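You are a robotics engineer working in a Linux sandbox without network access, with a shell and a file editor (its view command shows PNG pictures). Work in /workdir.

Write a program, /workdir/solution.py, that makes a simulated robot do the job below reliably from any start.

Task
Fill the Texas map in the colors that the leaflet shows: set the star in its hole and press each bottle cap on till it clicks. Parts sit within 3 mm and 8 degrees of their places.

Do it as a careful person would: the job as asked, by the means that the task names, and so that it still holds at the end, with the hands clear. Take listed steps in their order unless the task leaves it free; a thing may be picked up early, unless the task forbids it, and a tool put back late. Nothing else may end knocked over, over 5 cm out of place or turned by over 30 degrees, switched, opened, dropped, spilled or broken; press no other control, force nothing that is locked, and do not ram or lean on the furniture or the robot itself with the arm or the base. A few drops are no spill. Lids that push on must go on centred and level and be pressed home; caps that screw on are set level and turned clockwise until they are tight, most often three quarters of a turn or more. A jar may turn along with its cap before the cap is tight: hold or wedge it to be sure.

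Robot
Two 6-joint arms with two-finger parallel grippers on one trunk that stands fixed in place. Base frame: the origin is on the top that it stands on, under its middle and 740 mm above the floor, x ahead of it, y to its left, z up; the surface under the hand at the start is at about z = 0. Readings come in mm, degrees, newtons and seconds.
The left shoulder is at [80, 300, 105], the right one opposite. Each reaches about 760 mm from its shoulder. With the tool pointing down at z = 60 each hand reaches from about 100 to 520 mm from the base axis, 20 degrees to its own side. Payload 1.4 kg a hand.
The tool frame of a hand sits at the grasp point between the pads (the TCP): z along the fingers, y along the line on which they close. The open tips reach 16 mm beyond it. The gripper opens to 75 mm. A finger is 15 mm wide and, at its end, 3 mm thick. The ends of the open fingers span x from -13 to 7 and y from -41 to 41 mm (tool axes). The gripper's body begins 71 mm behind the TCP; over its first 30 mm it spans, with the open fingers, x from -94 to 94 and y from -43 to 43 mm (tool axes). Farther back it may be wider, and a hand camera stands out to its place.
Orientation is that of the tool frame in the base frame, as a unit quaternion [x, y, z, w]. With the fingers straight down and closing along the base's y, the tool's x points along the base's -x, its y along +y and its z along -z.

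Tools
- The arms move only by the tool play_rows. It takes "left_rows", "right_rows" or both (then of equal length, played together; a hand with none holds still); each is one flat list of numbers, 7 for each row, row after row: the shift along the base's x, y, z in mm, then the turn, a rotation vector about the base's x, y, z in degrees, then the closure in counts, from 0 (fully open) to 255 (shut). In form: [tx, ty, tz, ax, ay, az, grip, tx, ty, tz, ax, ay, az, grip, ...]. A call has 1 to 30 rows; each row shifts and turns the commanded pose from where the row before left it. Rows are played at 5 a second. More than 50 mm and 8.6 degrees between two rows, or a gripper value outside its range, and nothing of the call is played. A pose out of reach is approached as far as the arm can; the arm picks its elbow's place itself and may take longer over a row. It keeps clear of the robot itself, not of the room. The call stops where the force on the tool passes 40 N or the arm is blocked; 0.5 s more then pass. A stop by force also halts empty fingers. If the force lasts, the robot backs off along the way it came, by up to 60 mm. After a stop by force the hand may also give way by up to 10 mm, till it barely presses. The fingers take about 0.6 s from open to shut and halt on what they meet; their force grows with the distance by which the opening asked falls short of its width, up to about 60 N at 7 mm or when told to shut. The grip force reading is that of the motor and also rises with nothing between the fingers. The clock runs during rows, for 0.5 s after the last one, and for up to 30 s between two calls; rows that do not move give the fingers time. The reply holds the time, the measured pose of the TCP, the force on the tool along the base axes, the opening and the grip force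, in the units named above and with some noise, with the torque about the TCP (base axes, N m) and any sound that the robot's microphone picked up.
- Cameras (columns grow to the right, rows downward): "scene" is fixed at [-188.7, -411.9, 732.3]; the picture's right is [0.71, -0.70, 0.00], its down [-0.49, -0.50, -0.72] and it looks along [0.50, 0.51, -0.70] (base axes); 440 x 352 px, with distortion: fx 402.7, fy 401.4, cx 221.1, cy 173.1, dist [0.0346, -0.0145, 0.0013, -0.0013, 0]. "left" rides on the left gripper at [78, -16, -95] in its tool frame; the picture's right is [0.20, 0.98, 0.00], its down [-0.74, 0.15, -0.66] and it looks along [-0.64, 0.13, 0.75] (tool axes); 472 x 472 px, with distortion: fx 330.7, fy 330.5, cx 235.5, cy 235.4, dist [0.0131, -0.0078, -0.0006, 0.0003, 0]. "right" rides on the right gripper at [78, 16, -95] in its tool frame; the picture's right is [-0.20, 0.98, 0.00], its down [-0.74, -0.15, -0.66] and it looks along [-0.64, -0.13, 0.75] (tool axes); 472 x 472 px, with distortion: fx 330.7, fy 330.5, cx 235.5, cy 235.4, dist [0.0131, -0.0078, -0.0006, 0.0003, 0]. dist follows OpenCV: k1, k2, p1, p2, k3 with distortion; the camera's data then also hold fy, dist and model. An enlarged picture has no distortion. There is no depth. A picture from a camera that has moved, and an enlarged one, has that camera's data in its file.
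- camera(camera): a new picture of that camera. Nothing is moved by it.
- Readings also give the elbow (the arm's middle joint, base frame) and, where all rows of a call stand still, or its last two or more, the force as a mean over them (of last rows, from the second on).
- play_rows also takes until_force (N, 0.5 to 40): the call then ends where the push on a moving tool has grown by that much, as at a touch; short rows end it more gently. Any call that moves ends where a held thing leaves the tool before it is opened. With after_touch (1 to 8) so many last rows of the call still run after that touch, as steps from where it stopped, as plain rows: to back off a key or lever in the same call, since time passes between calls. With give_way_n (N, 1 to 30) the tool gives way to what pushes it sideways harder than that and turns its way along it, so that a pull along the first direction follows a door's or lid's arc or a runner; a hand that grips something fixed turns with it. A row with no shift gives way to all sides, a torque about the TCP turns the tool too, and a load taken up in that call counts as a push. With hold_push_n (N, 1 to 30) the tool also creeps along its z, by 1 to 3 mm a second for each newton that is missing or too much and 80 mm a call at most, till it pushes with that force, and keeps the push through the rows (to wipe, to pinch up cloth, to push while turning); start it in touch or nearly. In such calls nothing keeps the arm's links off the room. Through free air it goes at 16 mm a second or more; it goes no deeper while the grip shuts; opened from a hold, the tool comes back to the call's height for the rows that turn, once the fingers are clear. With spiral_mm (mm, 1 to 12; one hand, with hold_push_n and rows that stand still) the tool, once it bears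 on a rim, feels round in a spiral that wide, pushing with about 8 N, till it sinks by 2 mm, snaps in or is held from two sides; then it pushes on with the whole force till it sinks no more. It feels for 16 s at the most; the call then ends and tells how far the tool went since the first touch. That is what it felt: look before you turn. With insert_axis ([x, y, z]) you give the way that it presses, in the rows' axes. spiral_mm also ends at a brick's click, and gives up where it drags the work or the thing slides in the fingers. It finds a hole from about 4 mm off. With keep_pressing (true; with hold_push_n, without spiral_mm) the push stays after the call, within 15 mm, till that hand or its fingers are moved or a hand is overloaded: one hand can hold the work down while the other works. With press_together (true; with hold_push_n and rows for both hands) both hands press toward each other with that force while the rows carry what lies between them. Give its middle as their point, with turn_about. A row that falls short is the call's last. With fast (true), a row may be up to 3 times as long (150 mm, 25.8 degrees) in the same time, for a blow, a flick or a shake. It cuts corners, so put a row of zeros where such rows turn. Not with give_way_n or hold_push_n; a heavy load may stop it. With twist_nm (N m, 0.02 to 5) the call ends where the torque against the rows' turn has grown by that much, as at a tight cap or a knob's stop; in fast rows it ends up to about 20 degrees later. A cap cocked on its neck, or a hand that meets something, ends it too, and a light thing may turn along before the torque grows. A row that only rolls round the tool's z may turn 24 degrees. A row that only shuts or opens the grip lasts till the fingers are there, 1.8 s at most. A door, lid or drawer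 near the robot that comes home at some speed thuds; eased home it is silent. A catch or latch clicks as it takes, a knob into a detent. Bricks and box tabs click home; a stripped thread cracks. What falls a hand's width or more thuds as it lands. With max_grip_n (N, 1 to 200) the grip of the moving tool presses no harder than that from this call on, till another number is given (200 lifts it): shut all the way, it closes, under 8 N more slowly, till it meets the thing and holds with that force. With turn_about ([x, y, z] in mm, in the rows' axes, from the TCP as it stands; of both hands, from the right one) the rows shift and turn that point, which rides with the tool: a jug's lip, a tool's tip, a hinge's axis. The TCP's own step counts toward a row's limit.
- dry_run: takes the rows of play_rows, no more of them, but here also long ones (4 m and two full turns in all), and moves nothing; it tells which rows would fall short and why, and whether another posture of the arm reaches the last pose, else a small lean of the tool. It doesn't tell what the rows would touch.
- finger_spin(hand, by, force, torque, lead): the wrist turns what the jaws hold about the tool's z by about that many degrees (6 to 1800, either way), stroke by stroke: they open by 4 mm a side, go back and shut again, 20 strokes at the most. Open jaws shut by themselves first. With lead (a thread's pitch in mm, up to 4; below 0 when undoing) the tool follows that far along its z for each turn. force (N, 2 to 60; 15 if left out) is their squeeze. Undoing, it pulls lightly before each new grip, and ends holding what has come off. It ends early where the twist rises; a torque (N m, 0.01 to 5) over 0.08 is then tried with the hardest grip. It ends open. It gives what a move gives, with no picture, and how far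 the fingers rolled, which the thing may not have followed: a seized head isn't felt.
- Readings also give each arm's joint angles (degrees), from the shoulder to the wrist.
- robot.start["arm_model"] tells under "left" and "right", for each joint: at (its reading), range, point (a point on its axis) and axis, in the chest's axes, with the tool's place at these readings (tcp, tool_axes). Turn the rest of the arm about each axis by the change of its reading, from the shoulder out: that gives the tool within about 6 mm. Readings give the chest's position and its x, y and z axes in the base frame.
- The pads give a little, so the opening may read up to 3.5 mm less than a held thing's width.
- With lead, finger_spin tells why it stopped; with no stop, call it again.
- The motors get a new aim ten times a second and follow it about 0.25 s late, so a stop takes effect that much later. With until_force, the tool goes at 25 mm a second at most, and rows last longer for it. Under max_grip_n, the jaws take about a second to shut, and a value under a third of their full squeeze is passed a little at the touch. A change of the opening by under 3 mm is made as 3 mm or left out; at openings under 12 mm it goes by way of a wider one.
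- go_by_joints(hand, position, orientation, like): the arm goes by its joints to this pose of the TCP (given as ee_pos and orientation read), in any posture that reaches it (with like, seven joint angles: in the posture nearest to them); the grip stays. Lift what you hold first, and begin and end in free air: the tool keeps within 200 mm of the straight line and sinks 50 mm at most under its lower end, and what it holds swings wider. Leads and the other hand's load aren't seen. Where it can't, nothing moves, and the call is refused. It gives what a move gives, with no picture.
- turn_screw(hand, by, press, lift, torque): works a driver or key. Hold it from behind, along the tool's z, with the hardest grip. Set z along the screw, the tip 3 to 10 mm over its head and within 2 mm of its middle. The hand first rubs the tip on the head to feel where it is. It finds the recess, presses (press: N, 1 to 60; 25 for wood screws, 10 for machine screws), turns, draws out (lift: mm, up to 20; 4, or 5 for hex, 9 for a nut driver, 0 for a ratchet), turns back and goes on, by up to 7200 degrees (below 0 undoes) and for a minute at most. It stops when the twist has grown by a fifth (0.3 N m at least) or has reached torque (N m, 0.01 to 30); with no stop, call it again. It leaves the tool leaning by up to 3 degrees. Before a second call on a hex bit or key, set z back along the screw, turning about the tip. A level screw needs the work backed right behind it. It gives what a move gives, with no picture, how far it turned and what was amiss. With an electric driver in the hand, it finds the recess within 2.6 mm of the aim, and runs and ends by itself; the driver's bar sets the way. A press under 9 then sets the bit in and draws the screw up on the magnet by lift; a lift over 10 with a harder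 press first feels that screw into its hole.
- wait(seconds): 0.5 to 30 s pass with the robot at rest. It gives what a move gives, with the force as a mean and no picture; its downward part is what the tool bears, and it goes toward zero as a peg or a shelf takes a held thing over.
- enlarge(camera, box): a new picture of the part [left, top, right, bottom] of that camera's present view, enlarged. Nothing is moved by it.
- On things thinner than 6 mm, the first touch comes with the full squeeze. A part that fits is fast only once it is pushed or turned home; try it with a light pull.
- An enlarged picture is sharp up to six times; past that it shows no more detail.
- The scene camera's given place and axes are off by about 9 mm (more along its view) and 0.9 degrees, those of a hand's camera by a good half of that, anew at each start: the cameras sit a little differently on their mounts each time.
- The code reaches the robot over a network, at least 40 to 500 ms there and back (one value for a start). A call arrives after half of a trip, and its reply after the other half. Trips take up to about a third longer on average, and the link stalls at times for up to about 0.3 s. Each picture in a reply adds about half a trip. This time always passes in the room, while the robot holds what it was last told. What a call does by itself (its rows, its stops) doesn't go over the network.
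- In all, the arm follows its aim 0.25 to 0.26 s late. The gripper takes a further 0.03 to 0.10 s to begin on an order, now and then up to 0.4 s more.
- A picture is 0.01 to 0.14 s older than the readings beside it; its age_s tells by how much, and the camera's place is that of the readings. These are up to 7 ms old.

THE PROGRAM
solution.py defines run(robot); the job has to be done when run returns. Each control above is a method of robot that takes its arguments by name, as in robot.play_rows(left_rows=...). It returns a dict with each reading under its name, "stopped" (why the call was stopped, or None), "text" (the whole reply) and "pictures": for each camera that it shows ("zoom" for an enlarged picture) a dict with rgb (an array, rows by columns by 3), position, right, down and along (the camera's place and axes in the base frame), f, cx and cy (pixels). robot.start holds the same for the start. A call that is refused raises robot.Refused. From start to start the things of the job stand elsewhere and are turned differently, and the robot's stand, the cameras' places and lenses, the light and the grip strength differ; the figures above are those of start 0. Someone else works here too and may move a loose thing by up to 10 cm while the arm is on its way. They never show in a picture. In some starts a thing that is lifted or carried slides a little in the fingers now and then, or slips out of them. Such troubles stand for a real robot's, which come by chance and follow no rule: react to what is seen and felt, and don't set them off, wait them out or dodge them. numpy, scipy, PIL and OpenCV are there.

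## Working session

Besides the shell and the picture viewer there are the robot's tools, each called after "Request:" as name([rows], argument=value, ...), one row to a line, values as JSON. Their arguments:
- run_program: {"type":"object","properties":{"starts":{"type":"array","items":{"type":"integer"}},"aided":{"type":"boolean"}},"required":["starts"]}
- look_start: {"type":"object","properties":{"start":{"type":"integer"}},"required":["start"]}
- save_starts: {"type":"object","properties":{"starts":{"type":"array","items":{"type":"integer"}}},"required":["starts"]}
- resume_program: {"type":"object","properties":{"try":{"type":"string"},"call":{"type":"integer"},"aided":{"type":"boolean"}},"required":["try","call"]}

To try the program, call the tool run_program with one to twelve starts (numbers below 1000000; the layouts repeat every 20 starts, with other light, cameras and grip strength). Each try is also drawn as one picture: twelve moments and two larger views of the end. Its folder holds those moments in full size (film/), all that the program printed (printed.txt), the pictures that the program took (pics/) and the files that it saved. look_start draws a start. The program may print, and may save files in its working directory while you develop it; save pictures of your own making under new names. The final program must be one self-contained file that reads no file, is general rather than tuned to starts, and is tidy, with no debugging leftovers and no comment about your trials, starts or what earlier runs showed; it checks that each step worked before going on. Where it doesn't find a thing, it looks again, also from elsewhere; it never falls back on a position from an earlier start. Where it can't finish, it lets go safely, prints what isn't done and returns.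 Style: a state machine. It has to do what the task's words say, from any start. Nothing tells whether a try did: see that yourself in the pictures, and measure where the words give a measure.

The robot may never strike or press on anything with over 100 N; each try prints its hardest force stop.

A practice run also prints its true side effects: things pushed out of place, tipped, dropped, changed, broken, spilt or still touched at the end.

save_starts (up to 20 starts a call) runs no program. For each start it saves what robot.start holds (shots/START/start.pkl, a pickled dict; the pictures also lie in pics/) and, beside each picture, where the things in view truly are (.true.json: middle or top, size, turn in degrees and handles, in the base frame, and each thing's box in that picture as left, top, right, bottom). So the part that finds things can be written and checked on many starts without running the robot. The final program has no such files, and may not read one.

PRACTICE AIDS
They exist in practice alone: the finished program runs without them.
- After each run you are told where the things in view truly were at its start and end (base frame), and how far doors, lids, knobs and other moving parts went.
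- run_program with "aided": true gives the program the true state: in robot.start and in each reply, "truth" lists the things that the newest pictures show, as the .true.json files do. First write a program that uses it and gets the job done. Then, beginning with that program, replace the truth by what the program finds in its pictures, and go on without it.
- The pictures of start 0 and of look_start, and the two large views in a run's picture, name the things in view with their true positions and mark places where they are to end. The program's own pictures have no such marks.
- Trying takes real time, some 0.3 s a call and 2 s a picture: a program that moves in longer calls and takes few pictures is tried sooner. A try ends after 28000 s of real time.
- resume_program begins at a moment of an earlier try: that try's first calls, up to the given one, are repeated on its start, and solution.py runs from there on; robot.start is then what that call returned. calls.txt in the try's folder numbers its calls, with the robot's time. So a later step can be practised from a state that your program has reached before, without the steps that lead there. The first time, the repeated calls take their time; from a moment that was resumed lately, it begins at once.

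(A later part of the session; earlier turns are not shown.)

```bash
cd /workdir && ls && wc -l src/*.py dev2.py && cat build.sh && cat dev2.py
```

```text
__pycache__
build.sh
dev.py
dev2.py
dry.pkl
ed.py
enters.sh
exp1.py
exp2.py
exp3.py
exp4.py
exp5.py
exp6.py
exp7.py
exp_hop.py
expc.py
explib.py
expp.py
kin.py
lib.py
mont.py
pics
pl.py
runs
shots
showlog.py
solution.py
src
src_v0
src_v1
src_v2
start0
t1.py
t10.py
t11.py
t12.py
t13.py
t14.py
t15.py
t16.py
t17.py
t18.py
t19.py
t2.pkl
t2.py
t3.py
t4.py
t5.pkl
t5.py
t6.py
t7.py
t8.py
t9.py
t9b.py
t_cap.py
t_cap2.py
t_cap3.py
t_cap4.py
t_map.py
t_map2.py
t_star.py
t_star2.py
t_w2.py
t_wall.py
t_wide.py
v
vis0.py
  135 src/a_base.py
  398 src/b_vision.py
  321 src/c_arm.py
  615 src/d_job.py
  103 dev2.py
 1572 total
#!/bin/sh
cd /workdir; cat src/[a-y]_*.py "$@" > solution.py; python3 -m py_compile solution.py


# ======== development hooks
import pickle, time, traceback, zlib
np.set_printoptions(precision=1,suppress=True,linewidth=220)
T0=time.time();LOG=[];OUT=[];CALLS=[0];TRUTH={}
_print=print
def say(*a): OUT.append(' '.join(str(x) for x in a))
def print(*a): say('>>',*a);_print(*a)
def _wrap_robot(robot):
    for name in ('play_rows','camera','enlarge'):
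        def mk(name,f):
            def g(**k):
                r=f(**k);CALLS[0]+=1;NPIC[0]+=name!='play_rows' and k['camera']!='scene'
                if name=='play_rows':
                    CALLS[1:]=[r['clock']]
                    if r['clock']>LIMIT or time.time()-T0>7000: raise Abort()
                    ex=[l for l in r['text'].split('\n') if not l.startswith(('left_','right_','chest','clock','stops so')) and 'joints allow' not in l]
                    if ex: say('     #%d'%CALLS[0],*ex)
                for t in r.get('truth',[]):
                    if 'truthlog' in globals(): truthlog(t)
                return r
            return g
        setattr(robot,name,mk(name,getattr(robot,name)))
NPIC=[0]
def _flush():
    if LOG and 'view' in LOG[-1]: LOG[-1]['hidden']=zlib.compress(np.packbits(LOG[-1].pop('view').hidden>0).tobytes())
_look=Arm.look
def look(self,around=None,radius=None):
    v=_look(self,around,radius);v.n=len(LOG);_flush()
    LOG.append(dict(tag='zoom' if around is not None else 'wide',side=self.side,k=NPIC[0]-1,pic=v.pic,camera=v.camera,view=v,pinch=self.pinch,angles=self.angles,reading=self.reading,width=self.width,call=CALLS[0],fits=[]));return v
Arm.look=look
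_vi=View.__init__
def vi(self,picture,camera=None):
    _vi(self,picture,camera);self.pic={k:v for k,v in picture.items() if k!='rgb'}
View.__init__=vi
_bf=best_fit
def best_fit(view,kind,guesses,shift,turn,sunk=0.):
    f=_bf(view,kind,guesses,shift,turn,sunk);l=LOG[view.n]
    if f: l['fits'].append((kind,f.pose,sunk))
    H=f and inv(l['pinch'])@f.pose
    say('   [%d] %s %s'%(view.n,l['tag'],kind),len(guesses),*(('%.2f'%f.share,f.count,f.pose[:3,3],'tilt %.1f'%tilt_of(f.pose),'hand',H[:3,3],'%.1f'%np.degrees(np.arcsin(H[0,2])),'w',l['width']) if f else ('NONE',middle_of(Part(kind,guesses[0])))))
    return f
_fm=find_map
def find_map(view,filled,guess):
    f=_fm(view,filled,guess);l=LOG[view.n];l['filled']=[SEATS.index(s) for s in filled];l['guess']=guess
    if f is None:
        g=fit_map(view,filled,guess,[2,2,2,.5,.5,.5],(4,3,2,1,.7));say('   [%d] map NONE %.2f'%(view.n,g.share),g.count);l['fits'].append(('map',g.pose,0));return f
    P=f.pose;l['fits'].append(('map',P,0));x=''
    if JOB.holding: x=apply(inv(P),JOB.in_hand().pose[:3,3])-np.r_[JOB.seat.place[:2],0]
    say('   [%d] map %.2f'%(view.n,f.share),f.count,gap(P,guess),'foot',x,'load',JOB.arm.load);return f
LIMIT=1400
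class Abort(Exception): pass
def _states():
    for name in 'find_map calibrate take_stock choose approach close_in grasp carry align enter set_star press_cap revisit check push_home set_down recover inspect finish'.split():
        def mk(f):
            def g(self):
                a=self.arm;P=a.pinch
                say('%s #%d t=%.0f cpu=%.0f'%(f.__name__,CALLS[0],CALLS[-1],time.process_time()),a.side[0],self.seat and SEATS.index(self.seat),P[:3,3],'lean %.0f roll %.0f'%(np.degrees(np.arcsin(P[2,0]*-1)),a.roll(P)),'load',a.load,'w',a.width)
                open('trace.txt','w').write('\n'.join(OUT)+'\n')
                return f(self)
            g.__name__=f.__name__;return g
        setattr(Job,name,mk(getattr(Job,name)))
_states()
def run(robot):
    global JOB
    _wrap_robot(robot);JOB=Job(robot)
    if 'prepare' in globals(): prepare(JOB)
    try: JOB.run()
    except Exception:
        say(traceback.format_exc());_print(traceback.format_exc()[-600:])
    finally:
        open('trace.txt','w').write('\n'.join(OUT)+'\n')
        _flush()
        pickle.dump(LOG,open('log.pkl','wb'))
_SEEN={}
def truthlog(t):
    n=t['name'];c=np.array(t['centre'],float)
    if 'cap' in n or 'star' in n:
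        L=_SEEN.setdefault(n,[])
        held=JOB.holding and norm(c-JOB.arm.pinch[:3,3])<30
        if not held and all(norm(c-o)>2.5 for o in L):
            L.append(c)
            if CALLS[0]>12: say('       truth',n,c,'tilt',t.get('tilt'))
    else:
        o=_SEEN.get(n);v=np.r_[c,t['yaw']]
        if o is None or np.abs(o-v).max()>1.1:
            _SEEN[n]=v
            if o is not None: say('       TRUTH MOVED',n,o,v)
_learn=Survey.learn
def learn(self,arm,seen):
    o=self.state[24:].copy();_learn(self,arm,seen)
    if np.abs(o-self.state[24:]).max()>3: say('       map jump',o,self.state[24:])
Survey.learn=learn
_go=Arm.go
def go(self,*p,**k):
    _go(self,*p,**k);g=gap(p[-1],self.pinch)
    if norm(g[:3])>8 or norm(g[3:])>2.5: say('       RESIDUAL #%d'%CALLS[0],g,self.angles)
Arm.go=go
_mis=Job.misfit
def misfit(self):
    s=_mis(self);say('       misfit',s);return s
Job.misfit=misfit
```

```bash
cd /workdir && cat src/a_base.py src/b_vision.py
```

```text
"""Fills the Texas bottle cap map: the star first, then the blue, white and red caps.

Lengths are in mm and angles in degrees. A pose is a 4 x 4 matrix. The pose of a
hand is that of its pinch: the point midway between the very ends of the fingers.
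"""
import itertools
from collections import Counter, namedtuple

import cv2
import numpy as np
from scipy.spatial.transform import Rotation

# ---------------------------------------------------------------- the parts

# The map's own frame: x east, y north, z up from the table.
PEGS = np.array([
    [-35.7, 115.9], [-35.7, 68.0], [-39.4, 22.0], [-50.4, -22.2], [-98.3, -6.5],
    [14.0, 53.2], [61.8, 48.6], [109.6, 48.6], [120.6, -0.2],
    [78.3, -36.0], [34.2, -70.0], [47.0, -116.0]])
LEAFLET = ["blue"] * 5 + ["white"] * 4 + ["red"] * 3
OUTLINE = np.array([
    [-110.2, -23.5], [-103.7, -45.9], [-67.0, -64.2], [-56.9, -42.3], [-30.2, -40.3],
    [-8.9, -60.7], [15.7, -95.4], [26.9, -126.0], [51.3, -138.2], [74.3, -141.6],
    [66.2, -123.2], [68.1, -100.1], [83.1, -75.3], [115.0, -58.8], [119.5, -45.1],
    [145.3, -34.0], [149.2, 5.2], [134.4, 31.4], [131.7, 69.5], [101.2, 76.1],
    [69.6, 72.3], [38.1, 77.8], [-1.9, 85.6], [-4.4, 141.4], [-68.5, 141.6],
    [-66.9, 18.1], [-149.8, 17.5]])
MAP_TOP = 26.0
PEG_RADIUS, PEG_RIM, PEG_TOP = 12.7, 33.85, 35.0
HOLE = np.array([23.0, -8.3])
HOLE_RADII, HOLE_FLOOR = (23.85, 11.95), 19.2
STAR_RADII, STAR_HEIGHT, STAR_BEVEL = (22.0, 11.0), 20.0, 0.55
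CAP_HEIGHT, CAP_TEETH = 6.0, 21
CAP_SKIRT, CAP_CROWN = (15.53, 0.0), (13.66, 5.72)  # radius and height of the two rims
CAP_CREASE = (13.7, 5.5)                            # where the crown meets the fluted skirt
CAP_HOME = 31.8                                     # foot of a cap that is pressed home
CAP_STORED = 17.0                                   # foot of a cap on a peg board
BOARD_TOP, BOARD_PEG_TOP = 12.0, 20.0

# A part is a thing with the pose of its foot; a seat is a part's place on the map.
# The seats are in the leaflet's order.
Part = namedtuple("Part", "kind pose")
Seat = namedtuple("Seat", "kind place rim")
KINDS = ("star", "blue", "white", "red")
SEATS = [Seat("star", (*HOLE, HOLE_FLOOR), MAP_TOP)]
SEATS += [Seat(colour, (*peg, CAP_HOME), PEG_TOP) for colour, peg in zip(LEAFLET, PEGS)]

# Weights of red, green and blue that make a thing stand out from the wood, and the
# weight of any other change of colour: the caps are glossy and mirror what is near.
TINT = {"blue": (-0.7, -0.3, 1.0, 0.2), "white": (-0.6, 0.0, 1.0, 0.1), "red": (0.6, -1.0, 0.0, 0.2),
        "star": (0.3, 0.3, -1.4, 0.0), "face": (-0.5, 1.0, 0.0, 0.0),
        "light": (0.3, 0.6, 0.1, 0.0), "finger": (-0.6, -0.4, 0.0, 0.0),
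        "crease": (0.0, 0.0, 0.0, 1.0)}

# One finger in the pinch's frame, y measured outward from its pad.
FINGER_EDGE = np.array([
    [5.3, 24.2, -65.5], [5.2, 7.9, -26.8], [5.5, 2.8, 0.0], [5.5, 0.0, 0.0],
    [-5.5, 0.0, 0.0], [-14.5, 0.0, -10.0], [-31.1, 0.7, -30.0]])
FINGER_ROOT = np.array([[5.3, 0, -75], [5.3, 28, -75], [-58, 0, -66], [-58, 20, -66]])
FINGER_HULL = np.array([[5.5, 3, 0], [-5.5, 3, 0], [-14.5, 2, -10], [5.3, 5, -10],
                        [-24, 2, -22], [5.3, 7, -22]])
PINCH_IN_TOOL = np.array([1.5, 0.0, 16.0])
DOWN = np.diag([-1.0, 1.0, -1.0])


# ---------------------------------------------------------------- geometry

def rot(vector):
    return cv2.Rodrigues(np.radians(np.asarray(vector, float)))[0]


def rotvec(matrix):
    return Rotation.from_matrix(matrix[:3, :3]).as_rotvec(degrees=True)


def pose(place=(0, 0, 0), turn=(0, 0, 0)):
    """A pose from a place and a rotation vector or matrix."""
    result = np.eye(4)
    result[:3, :3] = turn if np.ndim(turn) == 2 else rot(turn)
    result[:3, 3] = place
    return result


def inv(frame):
    return pose(-frame[:3, :3].T @ frame[:3, 3], frame[:3, :3].T)


def apply(frame, points):
    return np.asarray(points, float) @ frame[:3, :3].T + frame[:3, 3]


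def nudged(frame, step):
    """The pose shifted along, and turned about, the base's axes."""
    turn = rot(step[3:]) if len(step) > 3 else np.eye(3)
    return pose(frame[:3, 3] + step[:3], turn @ frame[:3, :3])


def gap(target, frame):
    """The step that nudges a frame onto the target."""
    return np.r_[target[:3, 3] - frame[:3, 3], rotvec(target[:3, :3] @ frame[:3, :3].T)]


def norm(vector):
    return np.linalg.norm(vector, axis=-1)


def unit(vector):
    return vector / (norm(vector)[..., None] + 1e-9)


def yaw_of(frame):
    return np.degrees(np.arctan2(frame[1, 0] - frame[0, 1], frame[0, 0] + frame[1, 1]))


def tilt_of(frame):
    return np.degrees(np.arccos(np.clip(frame[2, 2], -1, 1)))


def wrap(angle, period=360.0):
    return (angle + period / 2) % period - period / 2


def at_height(points, z):
    return np.c_[points, np.full(len(points), z)]


def ring(count):
    angles = np.linspace(0, 2 * np.pi, count, endpoint=False)
    return np.c_[np.cos(angles), np.sin(angles), np.zeros(count)]


def star_corners(radii):
    return np.roll(ring(20), -5, axis=0)[::2, :2] * np.tile(radii, 5)[:, None]


# ---------------------------------------------------------------- pictures

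class View:
    """A picture, its camera's pose, and the part of it that the own hand hides."""

    def __init__(self, picture, camera=None):
        self.image = cv2.GaussianBlur(np.asarray(picture["rgb"], np.float32), (0, 0), 0.7)
        self.size = np.array(self.image.shape[1::-1])
        self.focal = np.array([picture["f"], picture.get("fy", picture["f"])])
        self.centre = np.array([picture["cx"], picture["cy"]])
        self.dist = picture.get("dist", np.zeros(5))
        self.camera = stated_camera(picture) if camera is None else camera
        self.hidden = np.zeros(self.image.shape[:2], np.uint8)

    def project(self, points, frame=np.eye(4)):
        seen = apply(inv(self.camera) @ frame, points)
        flat = np.clip(seen[..., :2] / np.maximum(seen[..., 2:], 1.0), -1.5, 1.5)
        x, y = flat[..., 0], flat[..., 1]
        r = x * x + y * y
        k1, k2, p1, p2, k3 = self.dist
        bent = np.stack([x * k + 2 * p1 * x * y + p2 * (r + 2 * x * x),
                         y * k + p1 * (r + 2 * y * y) + 2 * p2 * x * y], -1)
        return bent * self.focal + self.centre

    def scale(self, point):
        """Pixels to the millimetre at a point."""
        return self.focal[0] / max(apply(inv(self.camera), point)[2], 30.0)

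    def box(self, point, radius):
        """The square of pixels round a point that is worth enlarging."""
        half = np.clip(radius * self.scale(point), self.size[0] / 12, self.size[1] / 2 - 1)
        middle = np.clip(self.project(point), half, self.size - half - 1)
        return [int(value) for value in (*(middle - half), *(middle + half))]

    def sample(self, pixels, image=None, order=cv2.INTER_CUBIC):
        return cv2.remap(self.image if image is None else image,
                         pixels.astype(np.float32), None, order,
                         borderMode=cv2.BORDER_REPLICATE)

    def shows(self, pixels):
        inside = ((pixels > 2) & (pixels < self.size - 3)).all(-1)
        cells = np.clip(np.rint(pixels), 0, self.size - 1).astype(int)
        return inside & (self.hidden[cells[..., 1], cells[..., 0]] == 0)

    def hide(self, points, frame, margin=1.0):
        """Marks the convex hull of the points as hidden."""
        hull = cv2.convexHull(np.rint(self.project(points, frame)).astype(np.int32))
        cv2.fillConvexPoly(self.hidden, hull, 1)
        width = 2 * int(1.5 + margin * self.scale(apply(frame, points[0]))) + 1
        cv2.polylines(self.hidden, [hull], True, 1, width)

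    def edges(self, pixels, normals, tints, reach):
        """How far along each normal its tint falls off, and whether it does so clearly."""
        steps = np.arange(-np.ceil(reach) - 1, np.ceil(reach) + 1.1, 0.5)
        colours = self.sample(pixels[:, None] + steps[:, None] * normals[:, None])
        change = colours[:, :-2] - colours[:, 2:]
        fall = np.maximum((change * tints[:, None, :3]).sum(-1), tints[:, 3:] * abs(change).mean(-1))
        before, middle, after = fall[:, :-2], fall[:, 1:-1], fall[:, 2:]
        steps = steps[2:-2]
        strength = middle / (np.abs(colours[:, 2:-2]).mean(-1) + 15)
        strength *= (middle >= before) & (middle > after)
        best = (strength * np.exp(-0.5 * (steps / reach) ** 2)).argmax(1)
        pick = np.arange(len(best)), best
        bend = np.minimum(before[pick] - 2 * middle[pick] + after[pick], -1e-6)
        offset = steps[best] + 0.25 * (before[pick] - after[pick]) / bend
        return offset, strength[pick] > 0.03


def stated_camera(picture):
    axes = np.column_stack([picture["right"], picture["down"], picture["along"]])
    return pose(picture["position"], Rotation.from_matrix(axes).as_matrix())


# ---------------------------------------------------------------- outlines
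# An outline is a table with a row for each sample of an edge that an eye sees:
# its point, its tangent (the thing lies to its left), its tint and its roughness in mm.

def edge_rows(points, tangents, tint, rough=0.0, sign=1):
    extra = np.r_[sign * np.array(TINT[tint]), rough]
    return np.c_[points, tangents, np.tile(extra, (len(points), 1))]


def along(starts, ends, spacing):
    """Points and tangents spread along straight edges, clear of their corners."""
    counts = np.ceil(norm(ends - starts) / spacing).astype(int)
    edge = np.repeat(np.arange(len(starts)), counts)
    share = (np.arange(len(edge)) - (counts.cumsum() - counts)[edge] + 0.5) / counts[edge]
    runs = (ends - starts)[edge]
    return starts[edge] + (0.08 + 0.84 * share[:, None]) * runs, unit(runs)


def polygon(corners, z, spacing, eye):
    """Samples of a level polygon, and how squarely the wall under each faces the eye."""
    corners = at_height(corners, z)
    points, tangents = along(corners, np.roll(corners, -1, axis=0), spacing)
    facing = (unit(eye - points) * np.cross(tangents, [0, 0, 1])).sum(1)
    return points, tangents, facing


def peg_outline(eye, centre):
    out = ring(28)
    middle = np.r_[centre, PEG_RIM]
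    slope = out @ (eye - middle) / max(eye[2] - PEG_RIM, 1.0)
    chamfer = (slope < -1)[:, None] * (PEG_TOP - PEG_RIM) * ([0, 0, 1] - out)
    return edge_rows(middle + PEG_RADIUS * out + chamfer, np.cross([0, 0, 1], out), "light")


def cap_outline(eye, colour, foot=np.zeros(3), count=105):
    out = ring(count)
    if eye[2] < foot[2]:
        return edge_rows(foot + CAP_SKIRT[0] * out, np.cross(out, [0, 0, 1]), colour, 0.35)
    slope = out @ (eye - foot) / max(eye[2] - foot[2], 1.0)
    beyond = CAP_SKIRT[0] - CAP_CROWN[0] + slope * (CAP_CROWN[1] - CAP_SKIRT[1])
    edges = ((CAP_SKIRT, beyond > 0.4, colour, 0.35), (CAP_CROWN, beyond < -0.4, colour, 0.05),
             (CAP_CREASE, beyond > 3.0, "crease", 0.08))
    return np.vstack([edge_rows(foot + radius * out[seen] + [0, 0, z],
                                np.cross([0, 0, 1], out[seen]), tint, rough)
                      for (radius, z), seen, tint, rough in edges])


def on_silhouette(table):
    return table[:, 6:9].any(1)


def map_outline(eye, filled):
    parts = []
    for seat in SEATS[1:]:
        if seat in filled:
            rows = cap_outline(eye, seat.kind, np.array(seat.place), 32)
            rows[:, 10] += 0.15
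            parts.append(rows[on_silhouette(rows)])
        else:
            parts.append(peg_outline(eye, seat.place[:2]))
    points, tangents, facing = polygon(OUTLINE, MAP_TOP, 5.5, eye)
    for seen, sign in ((facing < 0, -1), (facing > 0.15, 1)):
        parts.append(edge_rows(points[seen], tangents[seen], "light", 0.1, sign))
    if SEATS[0] not in filled:
        points, tangents, facing = polygon(star_corners(HOLE_RADII) + HOLE, MAP_TOP, 4.0, eye)
        for seen, sign in ((facing > 0.05, 1), (facing < -0.2, -1)):
            parts.append(edge_rows(points[seen], tangents[seen], "light", 0.1, sign))
    return np.vstack(parts)


def star_blocks(points, eye):
    """Whether the star lies between the eye and each point, or behind the point."""
    corners = star_corners(STAR_RADII).astype(np.float32)
    blocked = np.zeros(len(points), bool)
    for z in np.linspace(0, STAR_HEIGHT, 15):
        share = (z - eye[2]) / np.minimum(points[:, 2] - eye[2], -1e-3)
        cut = eye[:2] + share[:, None] * (points - eye)[:, :2]
        angle = np.radians(np.abs(wrap(np.degrees(np.arctan2(cut[:, 0], cut[:, 1])), 72)))
        folded = norm(cut)[:, None] * np.c_[-np.sin(angle), np.cos(angle)] - corners[0]
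        side = corners[1] - corners[0]
        blocked |= side[0] * folded[:, 1] - side[1] * folded[:, 0] > 0
    return blocked


def star_outline(eye, sunk=0.0):
    """The star's edges, leaving out those under the height to which it is sunk."""
    corners, parts = star_corners(STAR_RADII), []
    for z, up, spacing in ((STAR_HEIGHT, 1, 2.1), (0.0, -1, 3.0)):
        points, tangents, facing = polygon(corners, z, spacing, eye)
        free = ~star_blocks(points + 0.7 * unit(np.cross(tangents, eye - points)), eye)
        steep = np.where(free, np.abs(facing) < unit(eye - points)[:, 2], 0.4)[:, None]
        points -= STAR_BEVEL * (steep * [0, 0, up] + (1 - steep) * np.cross(tangents, [0, 0, 1]))
        parts.append(edge_rows(points[free], tangents[free], "star", 0.05))
        if up > 0:
            parts.append(edge_rows(points[~free], tangents[~free], "face", 0.25))
    tips = corners[::2] * (1 - 0.5 * STAR_BEVEL / STAR_RADII[0])
    points, tangents = along(at_height(tips, 0.0), at_height(tips, STAR_HEIGHT), 4.0)
    tangents *= np.sign((np.cross(tangents, eye - points)[:, :2] * points[:, :2]).sum(1))[:, None]
    free = ~star_blocks(points + 0.9 * unit(np.cross(tangents, eye - points)), eye)
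    table = np.vstack(parts + [edge_rows(points[free], tangents[free], "star", 0.05)])
    return table[table[:, 2] >= sunk]


def finger_outline(width):
    parts = []
    for side in (-1, 1):
        corners = (FINGER_EDGE + [0, width / 2, 0]) * [1, side, 1]
        for start, end, spacing in zip(corners, corners[1:], (4.3, 2.3, 1.5, 1.4, 1.7, 3.3)):
            points, tangents = along(start[None], end[None], spacing)
            parts.append(edge_rows(points, side * tangents, "finger", 0.1))
    return np.vstack(parts)


# ---------------------------------------------------------------- fitting

class Fit:
    """Moves a thing's pose till its outline lies on the edges in a picture.

    leeway is how far the guess may be off, along and about the base's axes;
    reaches are the widths, in mm, of the successive searches for the edges.
    """

    def __init__(self, view, outline, guess, leeway, reaches):
        self.pose = guess
        prior = np.diag(1 / np.square(np.asarray(leeway, float)))
        self.share, self.count = 0.0, 0
        for reach in reaches:
            table = outline(apply(inv(self.pose), view.camera[:3, 3]))
            shown = view.shows(view.project(table[:, :3], self.pose))
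            table = table[shown & (on_silhouette(table) | (reach <= 2))]
            if on_silhouette(table).sum() < 12:
                self.share, self.count = 0.0, 0
                return
            slopes, misses, noise, clear, span = self._match(view, table, reach)
            step, drift = np.zeros(6), gap(self.pose, guess)
            for _ in range(5):
                left = misses - slopes @ step
                weight = clear / (noise ** 2 + (span / 5) ** 2 + (left / 1.5) ** 2)
                step = np.linalg.solve(slopes.T * weight @ slopes + prior,
                                       slopes.T * weight @ misses - prior @ drift)
            self.pose = nudged(self.pose, step)
            good = (clear & (np.abs(misses - slopes @ step) < 2.2 * noise))[on_silhouette(table)]
            self.share, self.count = good.mean(), int(good.sum())

    def _match(self, view, table, reach):
        points = apply(self.pose, table[:, :3])
        pixels = view.project(points)
        moves = np.stack([view.project(points + 0.1 * axis) - pixels for axis in np.eye(3)], -1) * 10
        heading = unit(np.einsum("nij,nj->ni", moves, table[:, 3:6] @ self.pose[:3, :3].T))
        normals = np.c_[-heading[:, 1], heading[:, 0]]
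        pull = np.einsum("ni,nij->nj", normals, moves)
        slopes = np.c_[pull, np.radians(np.cross(points - self.pose[:3, 3], pull))]
        span = max(2.0, reach * np.median(norm(pull)))
        misses, clear = view.edges(pixels, normals, table[:, 6:10], span)
        clear &= view.shows(pixels + misses[:, None] * normals)
        noise = np.hypot(0.4, (table[:, 10] + 0.04) * norm(pull))
        return slopes, misses, noise, clear, span - 2.0


class Plan:
    """A picture laid out on a level plane, with scores for round things on it."""

    CELL = 2.0

    def __init__(self, view, z, middle, radius):
        steps = np.arange(-radius, radius + 1, self.CELL)
        self.xy = np.stack(np.meshgrid(middle[0] + steps, middle[1] + steps, indexing="ij"), -1)
        pixels = view.project(np.dstack([self.xy, np.full(self.xy.shape[:2], z)]))
        sight = view.camera[:3, 3]
        self.valid = view.shows(pixels) & (norm(self.xy - sight[:2]) < 2.6 * (sight[2] - z))
        colours = np.maximum(view.sample(pixels, order=cv2.INTER_LINEAR), 0)
        self.red, self.green, self.blue = np.moveaxis(np.log(colours + 8), -1, 0)

    @staticmethod
    def shifted(layer, offset, fill):
        """The layer as read at the given offset in mm."""
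        i, j = np.rint(np.asarray(offset) / Plan.CELL)
        return cv2.warpAffine(layer, np.float32([[1, 0, -j], [0, 1, -i]]), layer.shape[::-1],
                              flags=cv2.INTER_NEAREST, borderValue=fill)

    def _stands_out(self, layer, inner, outer):
        """By how much a disc exceeds nearly all of the ring around it."""
        layer = np.where(self.valid, cv2.blur(layer, (3, 3)), np.nan).astype(np.float32)
        within = np.sort([self.shifted(layer, inner * way[:2], np.nan) for way in ring(6)], 0)
        around = -np.sort([-self.shifted(layer, outer * way[:2], np.nan) for way in ring(10)], 0)
        enough = np.isfinite(within[4]) & np.isfinite(around[5])
        return np.where(enough, within[1] - around[1], 0.0), np.nan_to_num(within[2])

    def score(self, kind):
        """From 0 to 1 for each cell: how much it looks like the middle of that kind of thing."""
        if kind == "peg":
            contrast, full = self._stands_out(self.green, 7, 18)[0], 0.5
        elif kind == "star":
            contrast, level = self._stands_out((self.red + self.green) / 2 - self.blue, 6, 31)
            contrast, full = contrast * (level > 0.8), 0.5
        elif kind == "red":
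            contrast, level = self._stands_out(self.red - self.green, 8, 22)
            contrast, full = contrast * (level > 0.75), 0.6
        else:
            contrast, level = self._stands_out(self.blue - self.red, 8, 22)
            if kind == "blue":
                contrast, full = contrast * (level > 0.4), 0.8
            else:
                bright = self._stands_out(self.blue, 8, 22)[0] > 0.1
                plain = np.abs(self._stands_out(self.green - self.red, 8, 22)[1]) < 0.2
                contrast, full = contrast * (np.abs(level) < 0.4) * bright * plain, 0.25
        return np.clip(contrast / full, 0, 1).astype(np.float32)

    def spots(self, kind):
        """The places of the things of one kind."""
        count, _, sizes, middles = cv2.connectedComponentsWithStats(
            (self.score(kind) > 0.5).astype(np.uint8))
        return [self.xy[0, 0] + self.CELL * middles[k, ::-1]
                for k in range(1, count) if sizes[k, cv2.CC_STAT_AREA] >= 5]

    def find_map(self, filled, yaws):
        """The poses at which the pattern of pegs and caps fits best, the best first."""
        kinds = [seat.kind if seat in filled else "peg" for seat in SEATS[1:]]
        scores = {kind: cv2.GaussianBlur(self.score(kind), (0, 0), 1.5) for kind in set(kinds)}
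        found = []
        for yaw in yaws:
            offsets = PEGS @ rot([0, 0, yaw])[:2, :2].T
            votes = sum(self.shifted(scores[kind], offset, 0)
                        for kind, offset in zip(kinds, offsets))
            cell = np.unravel_index(votes.argmax(), votes.shape)
            found.append((votes[cell], yaw, self.xy[cell]))
        found.sort(key=lambda entry: -entry[0])
        poses = []
        for votes, yaw, place in found:
            if votes > 1.5 and all(abs(wrap(yaw - yaw_of(other))) > 10 for other in poses):
                poses.append(pose(np.r_[place, 0], [0, 0, yaw]))
        return poses[:3]


def hull_of(kind):
    radius, height = (STAR_RADII[0], STAR_HEIGHT) if kind == "star" else (16.0, CAP_HEIGHT)
    return np.vstack([radius * ring(16), radius * ring(16) + [0, 0, height]])


def middle_of(part):
    return apply(part.pose, hull_of(part.kind).mean(0))


def has_teeth(view, colour, frame, bearing, rim):
    """Whether a cap's rim is toothed on the side that lies toward a bearing, in radians."""
    radius, z = rim
    scale = view.scale(frame[:3, 3])
    angles = bearing + np.radians(np.arange(-52, 53, 2))
    out = np.c_[np.cos(angles), np.sin(angles), np.zeros(len(angles))]
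    pixels, beyond = (view.project(r * out + [0, 0, z], frame) for r in (radius, radius + 1))
    tints = np.tile(TINT[colour], (len(out), 1))
    misses, clear = view.edges(pixels, unit(beyond - pixels), tints, 1.2 * scale)
    ripple = (misses - np.polyval(np.polyfit(angles, misses, 4), angles)) / scale
    depth = 2 * abs(np.mean(ripple.clip(-0.6, 0.6) * np.exp(1j * CAP_TEETH * angles)))
    return depth > 0.18 and clear.mean() > 0.85


def teeth_agree(view, colour, frame):
    """From above, a cap's near edge is toothed and its far edge smooth; from below, both are."""
    eye = apply(inv(frame), view.camera[:3, 3])
    if view.scale(frame[:3, 3]) < 4 or norm(eye[:2]) < 0.4 * abs(eye[2]):
        return True
    near = np.arctan2(eye[1], eye[0])
    if eye[2] < 0:
        return has_teeth(view, colour, frame, near + np.pi, CAP_SKIRT)
    return (has_teeth(view, colour, frame, near, CAP_SKIRT)
            and not has_teeth(view, colour, frame, near + np.pi, CAP_CROWN))


def best_fit(view, kind, guesses, shift, turn, sunk=0.0):
    """The best fit of a part from guesses that are off by about that shift and turn, or None."""
    def outline(eye):
        return star_outline(eye, sunk) if kind == "star" else cap_outline(eye, kind)

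    reaches = (6, 6, 4.5, 3, 2, 1.2, 0.8) if shift > 4 else (2, 1.2, 0.8)
    best = None
    for guess in guesses:
        fit = Fit(view, outline, guess, [shift] * 3 + [turn] * 3, reaches)
        better = fit.count >= 30 and (best is None or fit.share > best.share)
        if better and (kind == "star" or teeth_agree(view, kind, fit.pose)):
            best = fit
            if fit.share > 0.93:
                break
    return best if best and best.share > (0.68 if kind == "star" else 0.8) else None


def lies(kind, middle):
    """The ways in which a part may lie with its middle at a point."""
    tilts = [rot(tilt) for tilt in ((0, 0, 0), *(22 * np.roll(ring(4), -1, axis=0)))]
    if kind == "star":
        turns = [tilt @ rot([0, 0, yaw]) for tilt in tilts for yaw in range(0, 72, 12)]
    else:
        turns = tilts + [tilt @ DOWN for tilt in tilts]
    return [pose(middle, turn) @ pose(-hull_of(kind).mean(0)) for turn in turns]


def find_parts(view, middle, radius):
    """The star and the caps of the leaflet's colours that a picture shows round a place."""
    plan, parts = Plan(view, 20.0, middle, radius), []
    for kind in KINDS:
        for spot in plan.spots(kind):
            fit = best_fit(view, kind, lies(kind, np.r_[spot, 20.0]), 8, 8 if kind == "star" else 3)
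            if fit and -8 < fit.pose[2, 3] < PEG_TOP + 12:
                parts.append(Part(kind, fit.pose))
    return parts


def fit_map(view, filled, guess, leeway, reaches):
    return Fit(view, lambda eye: map_outline(eye, filled), guess, leeway, reaches)


def find_map(view, filled, guess):
    """The map's fit in a hand's picture, near the guess or elsewhere; None if it isn't seen."""
    fit = fit_map(view, filled, guess, [2, 2, 2, 0.5, 0.5, 0.5], (4, 3, 2, 1, 0.7))
    if fit.share > 0.7 and fit.count > 20:
        return fit
    plan = Plan(view, PEG_RIM, guess[:2, 3], 260)
    for yaws in (yaw_of(guess) + np.arange(-9, 10, 3), range(0, 360, 3)):
        for candidate in plan.find_map(filled, yaws):
            fit = fit_map(view, filled, candidate, [15, 15, 15, 4, 4, 4], (6, 5, 4, 3, 2, 1, 0.7))
            if fit.share > 0.75 and fit.count > 130:
                return fit
    return None
```

```bash
cd /workdir && cat src/c_arm.py
```

```text
# ---------------------------------------------------------------- the arms

JOINTS = [0, 1, 3, 4, 5, 6]
CRUISE = 55.0       # height at which the fingers, or what they hold, clear all parts
AMPLE = 4.0         # degrees of room to a joint's limit
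TOUCH = 9.0         # newtons of load that the joints' friction does not explain


class Setback(Exception):
    """A step did not go as it should."""


def raised(frame, height):
    return nudged(frame, [0, 0, max(height - frame[2, 3], 0)])


class Chain:
    """An arm's kinematics, from its joint angles to its tool."""

    def __init__(self, model, chest):
        self.rest = np.array(model["at"])[JOINTS]
        self.limits = np.array(model["range"])[JOINTS]
        self.points = np.array(model["point"])[JOINTS] + chest
        self.axes = unit(np.array(model["axis"])[JOINTS])
        axes = Rotation.from_matrix(np.array(model["tool_axes"]).T).as_matrix()
        self.home = pose(np.array(model["tcp"]) + chest, axes)

    def _walk(self, angles):
        frame, axes, points = np.eye(4), [], []
        for axis, point, turn in zip(self.axes, self.points, angles - self.rest):
            axes.append(frame[:3, :3] @ axis)
            points.append(apply(frame, point))
            turned = rot(axis * turn)
            frame = frame @ pose(point - turned @ point, turned)
        return frame @ self.home, np.array(axes), np.array(points)

    def tool(self, angles):
        return self._walk(angles)[0]

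    def solve(self, target):
        """The joint angles nearest to a tool pose, and how far they fall short of it."""
        angles = self.rest.copy()
        way = target[:2, 3] - self.points[0, :2]
        angles[0] = np.degrees(np.arctan2(way[1], way[0])) * self.axes[0, 2]
        scale = np.array([1, 1, 1, 3, 3, 3])
        for _ in range(40):
            frame, axes, points = self._walk(angles)
            miss = gap(target, frame) * scale
            if norm(miss) < 0.02:
                break
            slopes = np.c_[np.radians(np.cross(axes, frame[:3, 3] - points)), axes] * scale
            step = np.linalg.solve(slopes @ slopes.T + 0.02 * np.eye(6), slopes @ miss)
            angles = np.clip(angles + step / max(1, np.abs(step).max() / 25), *self.limits.T)
        return angles, norm(miss)


class Arm:
    """One arm, moved in terms of its pinch's true pose.

    The readings come from the motors and are off by a few degrees; errors holds the
    joints' offsets and the pinch's shift and turn, as learnt from the pictures.
    """

    def __init__(self, robot, side):
        self.robot, self.side = robot, side
        self.sign = 1 if side == "left" else -1
        start = robot.start
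        self.chain = Chain(start["arm_model"][side], np.array(start["chest position"]))
        self.base = self.chain.points[0, :2]
        self.verge = abs(self.base[1]) + 25     # how far out to its own side the hand may go
        self.errors = np.zeros(12)
        self.closure = 0.0
        self.parked = self.snapped = False
        self._read(start)
        self.mount = inv(self.pinch) @ stated_camera(start["pictures"][side])

    def _read(self, reply):
        turn = Rotation.from_quat(reply[self.side + "_orientation"]).as_matrix()
        self.reading = pose(reply[self.side + "_ee_pos"], turn)
        self.angles = np.array(reply[self.side + "_joint angles"])[JOINTS]
        self.width = reply[self.side + "_width"]
        self.load = reply[self.side + "_contact_force"][2]

    def _listen(self, reply):
        self.snapped |= any(line.startswith("heard") and ("snap" in line or "click" in line)
                            for line in reply["text"].splitlines())

    def pinch_with(self, errors):
        shift = self.chain.tool(self.angles + errors[:6]) @ inv(self.chain.tool(self.angles))
        return shift @ self.reading @ pose(PINCH_IN_TOOL + errors[6:9], errors[9:])

    @property
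    def pinch(self):
        return self.pinch_with(self.errors)

    # ---- planning

    def _plan(self, pinch):
        """The reading at which the pinch has this pose, and the room its joints have left."""
        tool = pinch @ inv(pose(PINCH_IN_TOOL + self.errors[6:9], self.errors[9:]))
        true, miss = self.chain.solve(tool)
        angles = true - self.errors[:6]
        room = np.minimum(angles - self.chain.limits[:, 0], self.chain.limits[:, 1] - angles)
        room[2] = (room[2] - 12) / 2    # a straight elbow cannot be steered
        room[3] /= 3.5                  # the wrist can meet its stop well before it reads so
        reading = self.chain.tool(angles) @ inv(self.chain.tool(true)) @ tool
        return reading, -miss if miss > 0.5 else room.min()

    def _clearance(self, pinch):
        """How far the camera and the gripper's rail stay from the own shoulder."""
        points = apply(pinch, [[100, -22 * self.sign, -130], [-14, 31, -74], [-14, -31, -74]])
        return (norm(points[:, :2] - self.base) - [66, 105, 105]).min()

    def room(self, pinch):
        """About how many degrees the arm is from a limit at this pose; below 0 it is past one."""
        outermost = (self.sign * apply(pinch, [[0, 0, -60], [0, 0, -220]])[:, 1]).max()
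        room = min(self._clearance(pinch), self.verge - outermost) / 3
        return room if room < 0 else min(room, self._plan(pinch)[1])

    def reach(self, place):
        return norm(np.asarray(place[:2]) - self.base)

    def heading(self, place):
        way = np.asarray(place[:2]) - self.base
        return np.degrees(np.arctan2(way[1], way[0]))

    def roll(self, pinch):
        return wrap(yaw_of(pinch @ pose(turn=DOWN)) - self.heading(pinch[:3, 3]))

    def aim(self, place, lean=0.0, roll=0.0):
        """The pinch at a place, the fingers leaning away from the shoulder."""
        return pose(place, rot([0, 0, self.heading(place) + roll]) @ rot([0, -lean, 0]) @ DOWN)

    def roomiest(self, pinches, height=CRUISE):
        """The first pose with ample room there and at a height over it, else the best one."""
        best, most = None, -np.inf
        for pinch in pinches:
            room = self.room(raised(pinch, height))
            if room > most:
                room = min(room, self.room(pinch))
            if room > most:
                best, most = pinch, room
            if most >= AMPLE:
                break
        return best, most

    # ---- moving

    def play(self, steps, **options):
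        """Plays rows of steps. Tells why they were stopped, if they were."""
        rows = [float(value) for step in steps for value in (*step, self.closure)]
        reply = self.robot.play_rows(**{self.side + "_rows": rows}, **options)
        self._read(reply)
        self._listen(reply)
        self.parked = False
        return reply["stopped"]

    def go(self, *pinches, stride=30.0):
        """Moves the pinch through free air, along straight lines through the given poses."""
        steps, last = [], self.reading
        for pinch in pinches:
            reading = self._plan(pinch)[0]
            step = gap(reading, last)
            count = int(np.ceil(max(norm(step[:3]) / stride, norm(step[3:]) / 8.0, 1e-3)))
            steps += [step / count] * count
            last = reading
        steps.append(np.zeros(6))
        for first in range(0, len(steps), 30):
            stopped = self.play(steps[first:first + 30])
            if stopped:
                raise Setback(stopped)

    def settle(self, pinch, within=0.5):
        """Moves to a pose and makes up for what the soft joints leave undone."""
        for _ in range(3):
            step = gap(pinch, self.pinch)
            if norm(step[:2]) < within and abs(step[2]) < 0.8 and norm(step[3:]) < 0.7:
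                return
            self.go(pinch, stride=10.0)
            if self.load > TOUCH:
                raise Setback("something is in the way of the fingers")

    def sink(self, depth):
        """Lowers the commanded pose, whatever the hand bears on."""
        count = int(np.ceil(abs(depth) / 2.5))
        if count:
            return self.play([[0, 0, -depth / count, 0, 0, 0]] * count + [np.zeros(6)])

    def rise(self, height=CRUISE):
        if self.pinch[2, 3] < height - 4:
            self.go(nudged(self.pinch, [0, 0, 4]), raised(self.pinch, height), stride=12.0)

    def travel(self, pinch, height=CRUISE):
        """Swings round the shoulder to a pose, or to over it, no lower than a height."""
        self.rise(height)
        ends = self.pinch, raised(pinch, height)
        polar = np.array([[self.reach(end[:3, 3]), self.heading(end[:3, 3]), end[2, 3],
                           self.roll(end)] for end in ends])
        leans = [rotvec(rot([0, 0, -heading - roll]) @ end[:3, :3] @ DOWN)
                 for end, (_, heading, _, roll) in zip(ends, polar)]
        start, finish = np.c_[polar, leans]
        step = gap(*ends)
        count = int(np.ceil(max(norm(step[:3]) / 26, norm(step[3:]) / 7, 1e-3)))
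        ways = []
        for share in np.arange(1, count) / count:
            reach, heading, z, roll, *lean = start + share * (finish - start)
            outward = rot([0, 0, heading])[:, 0]
            way = pose(np.r_[self.base, z] + reach * outward,
                       rot([0, 0, heading + roll]) @ rot(lean) @ DOWN)
            while self._clearance(way) < 8:
                way = nudged(way, 4 * outward)
            ways.append(way)
        self.go(*ways, ends[1], stride=40.0)

    def park(self):
        if not self.parked:
            ways = (rot([0, 0, heading * self.sign])[:, 0] for heading in range(35, -1, -5))
            self.travel(self.roomiest(self.aim(np.r_[self.base, 100] + 245 * outward, 8)
                                      for outward in ways)[0])
            self.parked = True

    def open_to(self, width):
        closure = float(np.clip((76.0 - width) / 0.3, 0, 255))
        if closure != self.closure:
            self.closure = closure
            self.play([np.zeros(6)])

    def shut(self, force):
        self.closure = 255.0
        self.play([np.zeros(6)] * 2, max_grip_n=force)

    # ---- looking

    def face(self, place, distance, rolls=(0, 35, -35, 65, -65)):
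        """Brings a place into the clear part of the camera's view. Tells whether it could."""
        sight = apply(self.mount, distance * unit(np.array([0, -0.28, 1])))
        pinch, room = self.roomiest(self.aim(place, lean, roll * self.sign) @ pose(-sight)
                                    for lean in (0, 10, 20, 30) for roll in rolls)
        if room > 0:
            self.travel(pinch, min(self.pinch[2, 3], pinch[2, 3]).clip(CRUISE))
        return room > 0

    def look(self, around=None, radius=None):
        """A picture of the hand's camera: all of it, or enlarged round a point."""
        pinch = self.pinch
        if around is None:
            reply = self.robot.camera(camera=self.side)
        else:
            wide = View(self.robot.start["pictures"][self.side], pinch @ self.mount)
            reply = self.robot.enlarge(camera=self.side, box=wide.box(around, radius))
        self._listen(reply)
        view = View(reply["pictures"][self.side if around is None else "zoom"], pinch @ self.mount)
        finger = np.vstack([FINGER_EDGE, FINGER_ROOT]) + [0, self.width / 2, 0]
        for side in (-1, 1):
            view.hide(finger[1:7] * [1, side, 1], pinch)
            view.hide(finger[[1, 0, 6, 7, 8, 9, 10]] * [1, side, 1], pinch)
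        view.hide(np.array(list(itertools.product((-40, 8), (-90, 90), (-70, -90)))), pinch)
        return view

    def find_fingers(self, picture):
        """Places the camera relative to the open fingers. Tells whether they were seen."""
        view, table = View(picture, self.mount), finger_outline(self.width)
        across = np.cross(table[:, 3:6], self.mount[:3, 3] - table[:, :3])
        rims = np.stack([table[:, :3] + reach * unit(across) for reach in (-1.2, 1.2)])
        shifts = np.array(list(itertools.product(np.arange(-18, 18.1, 1.5), repeat=3)))
        shade = np.log(np.maximum(view.image[..., 0], 0) + 10)
        inner, outer = (view.sample(view.project(rim + shifts[:, None]), shade, cv2.INTER_LINEAR)
                        for rim in rims)
        guess = pose(shifts[np.clip(outer - inner, -0.1, 0.4).sum(1).argmax()])
        fit = Fit(view, lambda eye: table, guess, [5, 5, 5, 0.3, 0.3, 0.3], (2, 1.5, 1, 0.7))
        if fit.share > 0.7:
            self.mount = inv(fit.pose) @ self.mount
        return fit.share > 0.7


class Survey:
    """A Kalman filter over the errors of both arms and the place of the map."""

    def __init__(self, arms):
        self.arms = arms
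        self.state = np.zeros(27)
        self.spread = np.diag(np.square(([2.0] * 6 + [2.0] * 3 + [0.5] * 3) * 2 + [1.0] * 3))

    @property
    def map(self):
        return pose(np.r_[self.state[24:26], 0], [0, 0, self.state[26]])

    def put_map(self, frame):
        self.state[24:] = *frame[:2, 3], yaw_of(frame)
        self.spread[24:, :] = self.spread[:, 24:] = 0
        self.spread[24:, 24:] = np.diag(np.square([15.0, 15.0, 2.0]))

    def learn(self, arm, seen):
        """Takes in the map's pose as this arm sees it; too great a surprise means it was moved."""
        part = slice(0, 12) if arm is self.arms[0] else slice(12, 24)
        on_map = inv(seen) @ arm.pinch

        def miss(state):
            frame = pose(np.r_[state[24:26], 0], [0, 0, state[26]])
            return gap(frame @ on_map, arm.pinch_with(state[part]))

        def linear(state):
            left = miss(state)
            slopes = np.array([(left - miss(state + 0.01 * axis)) / 0.01 for axis in np.eye(27)]).T
            noise = np.diag(np.square([0.9] * 3 + [0.25] * 3))
            return left, slopes, np.linalg.inv(slopes @ self.spread @ slopes.T + noise)

        self.spread[24:, 24:] += np.diag(np.square([0.2, 0.2, 0.05]))
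        left, _, trust = linear(self.state)
        if left @ trust @ left > 50:
            self.put_map(seen)
        state = self.state
        for _ in range(2):
            left, slopes, trust = linear(state)
            gain = self.spread @ slopes.T @ trust
            state = self.state + gain @ (left + slopes @ (state - self.state))
        self.state, self.spread = state, self.spread - gain @ slopes @ self.spread
        for index, each in enumerate(self.arms):
            each.errors = state[12 * index:12 * index + 12]
```

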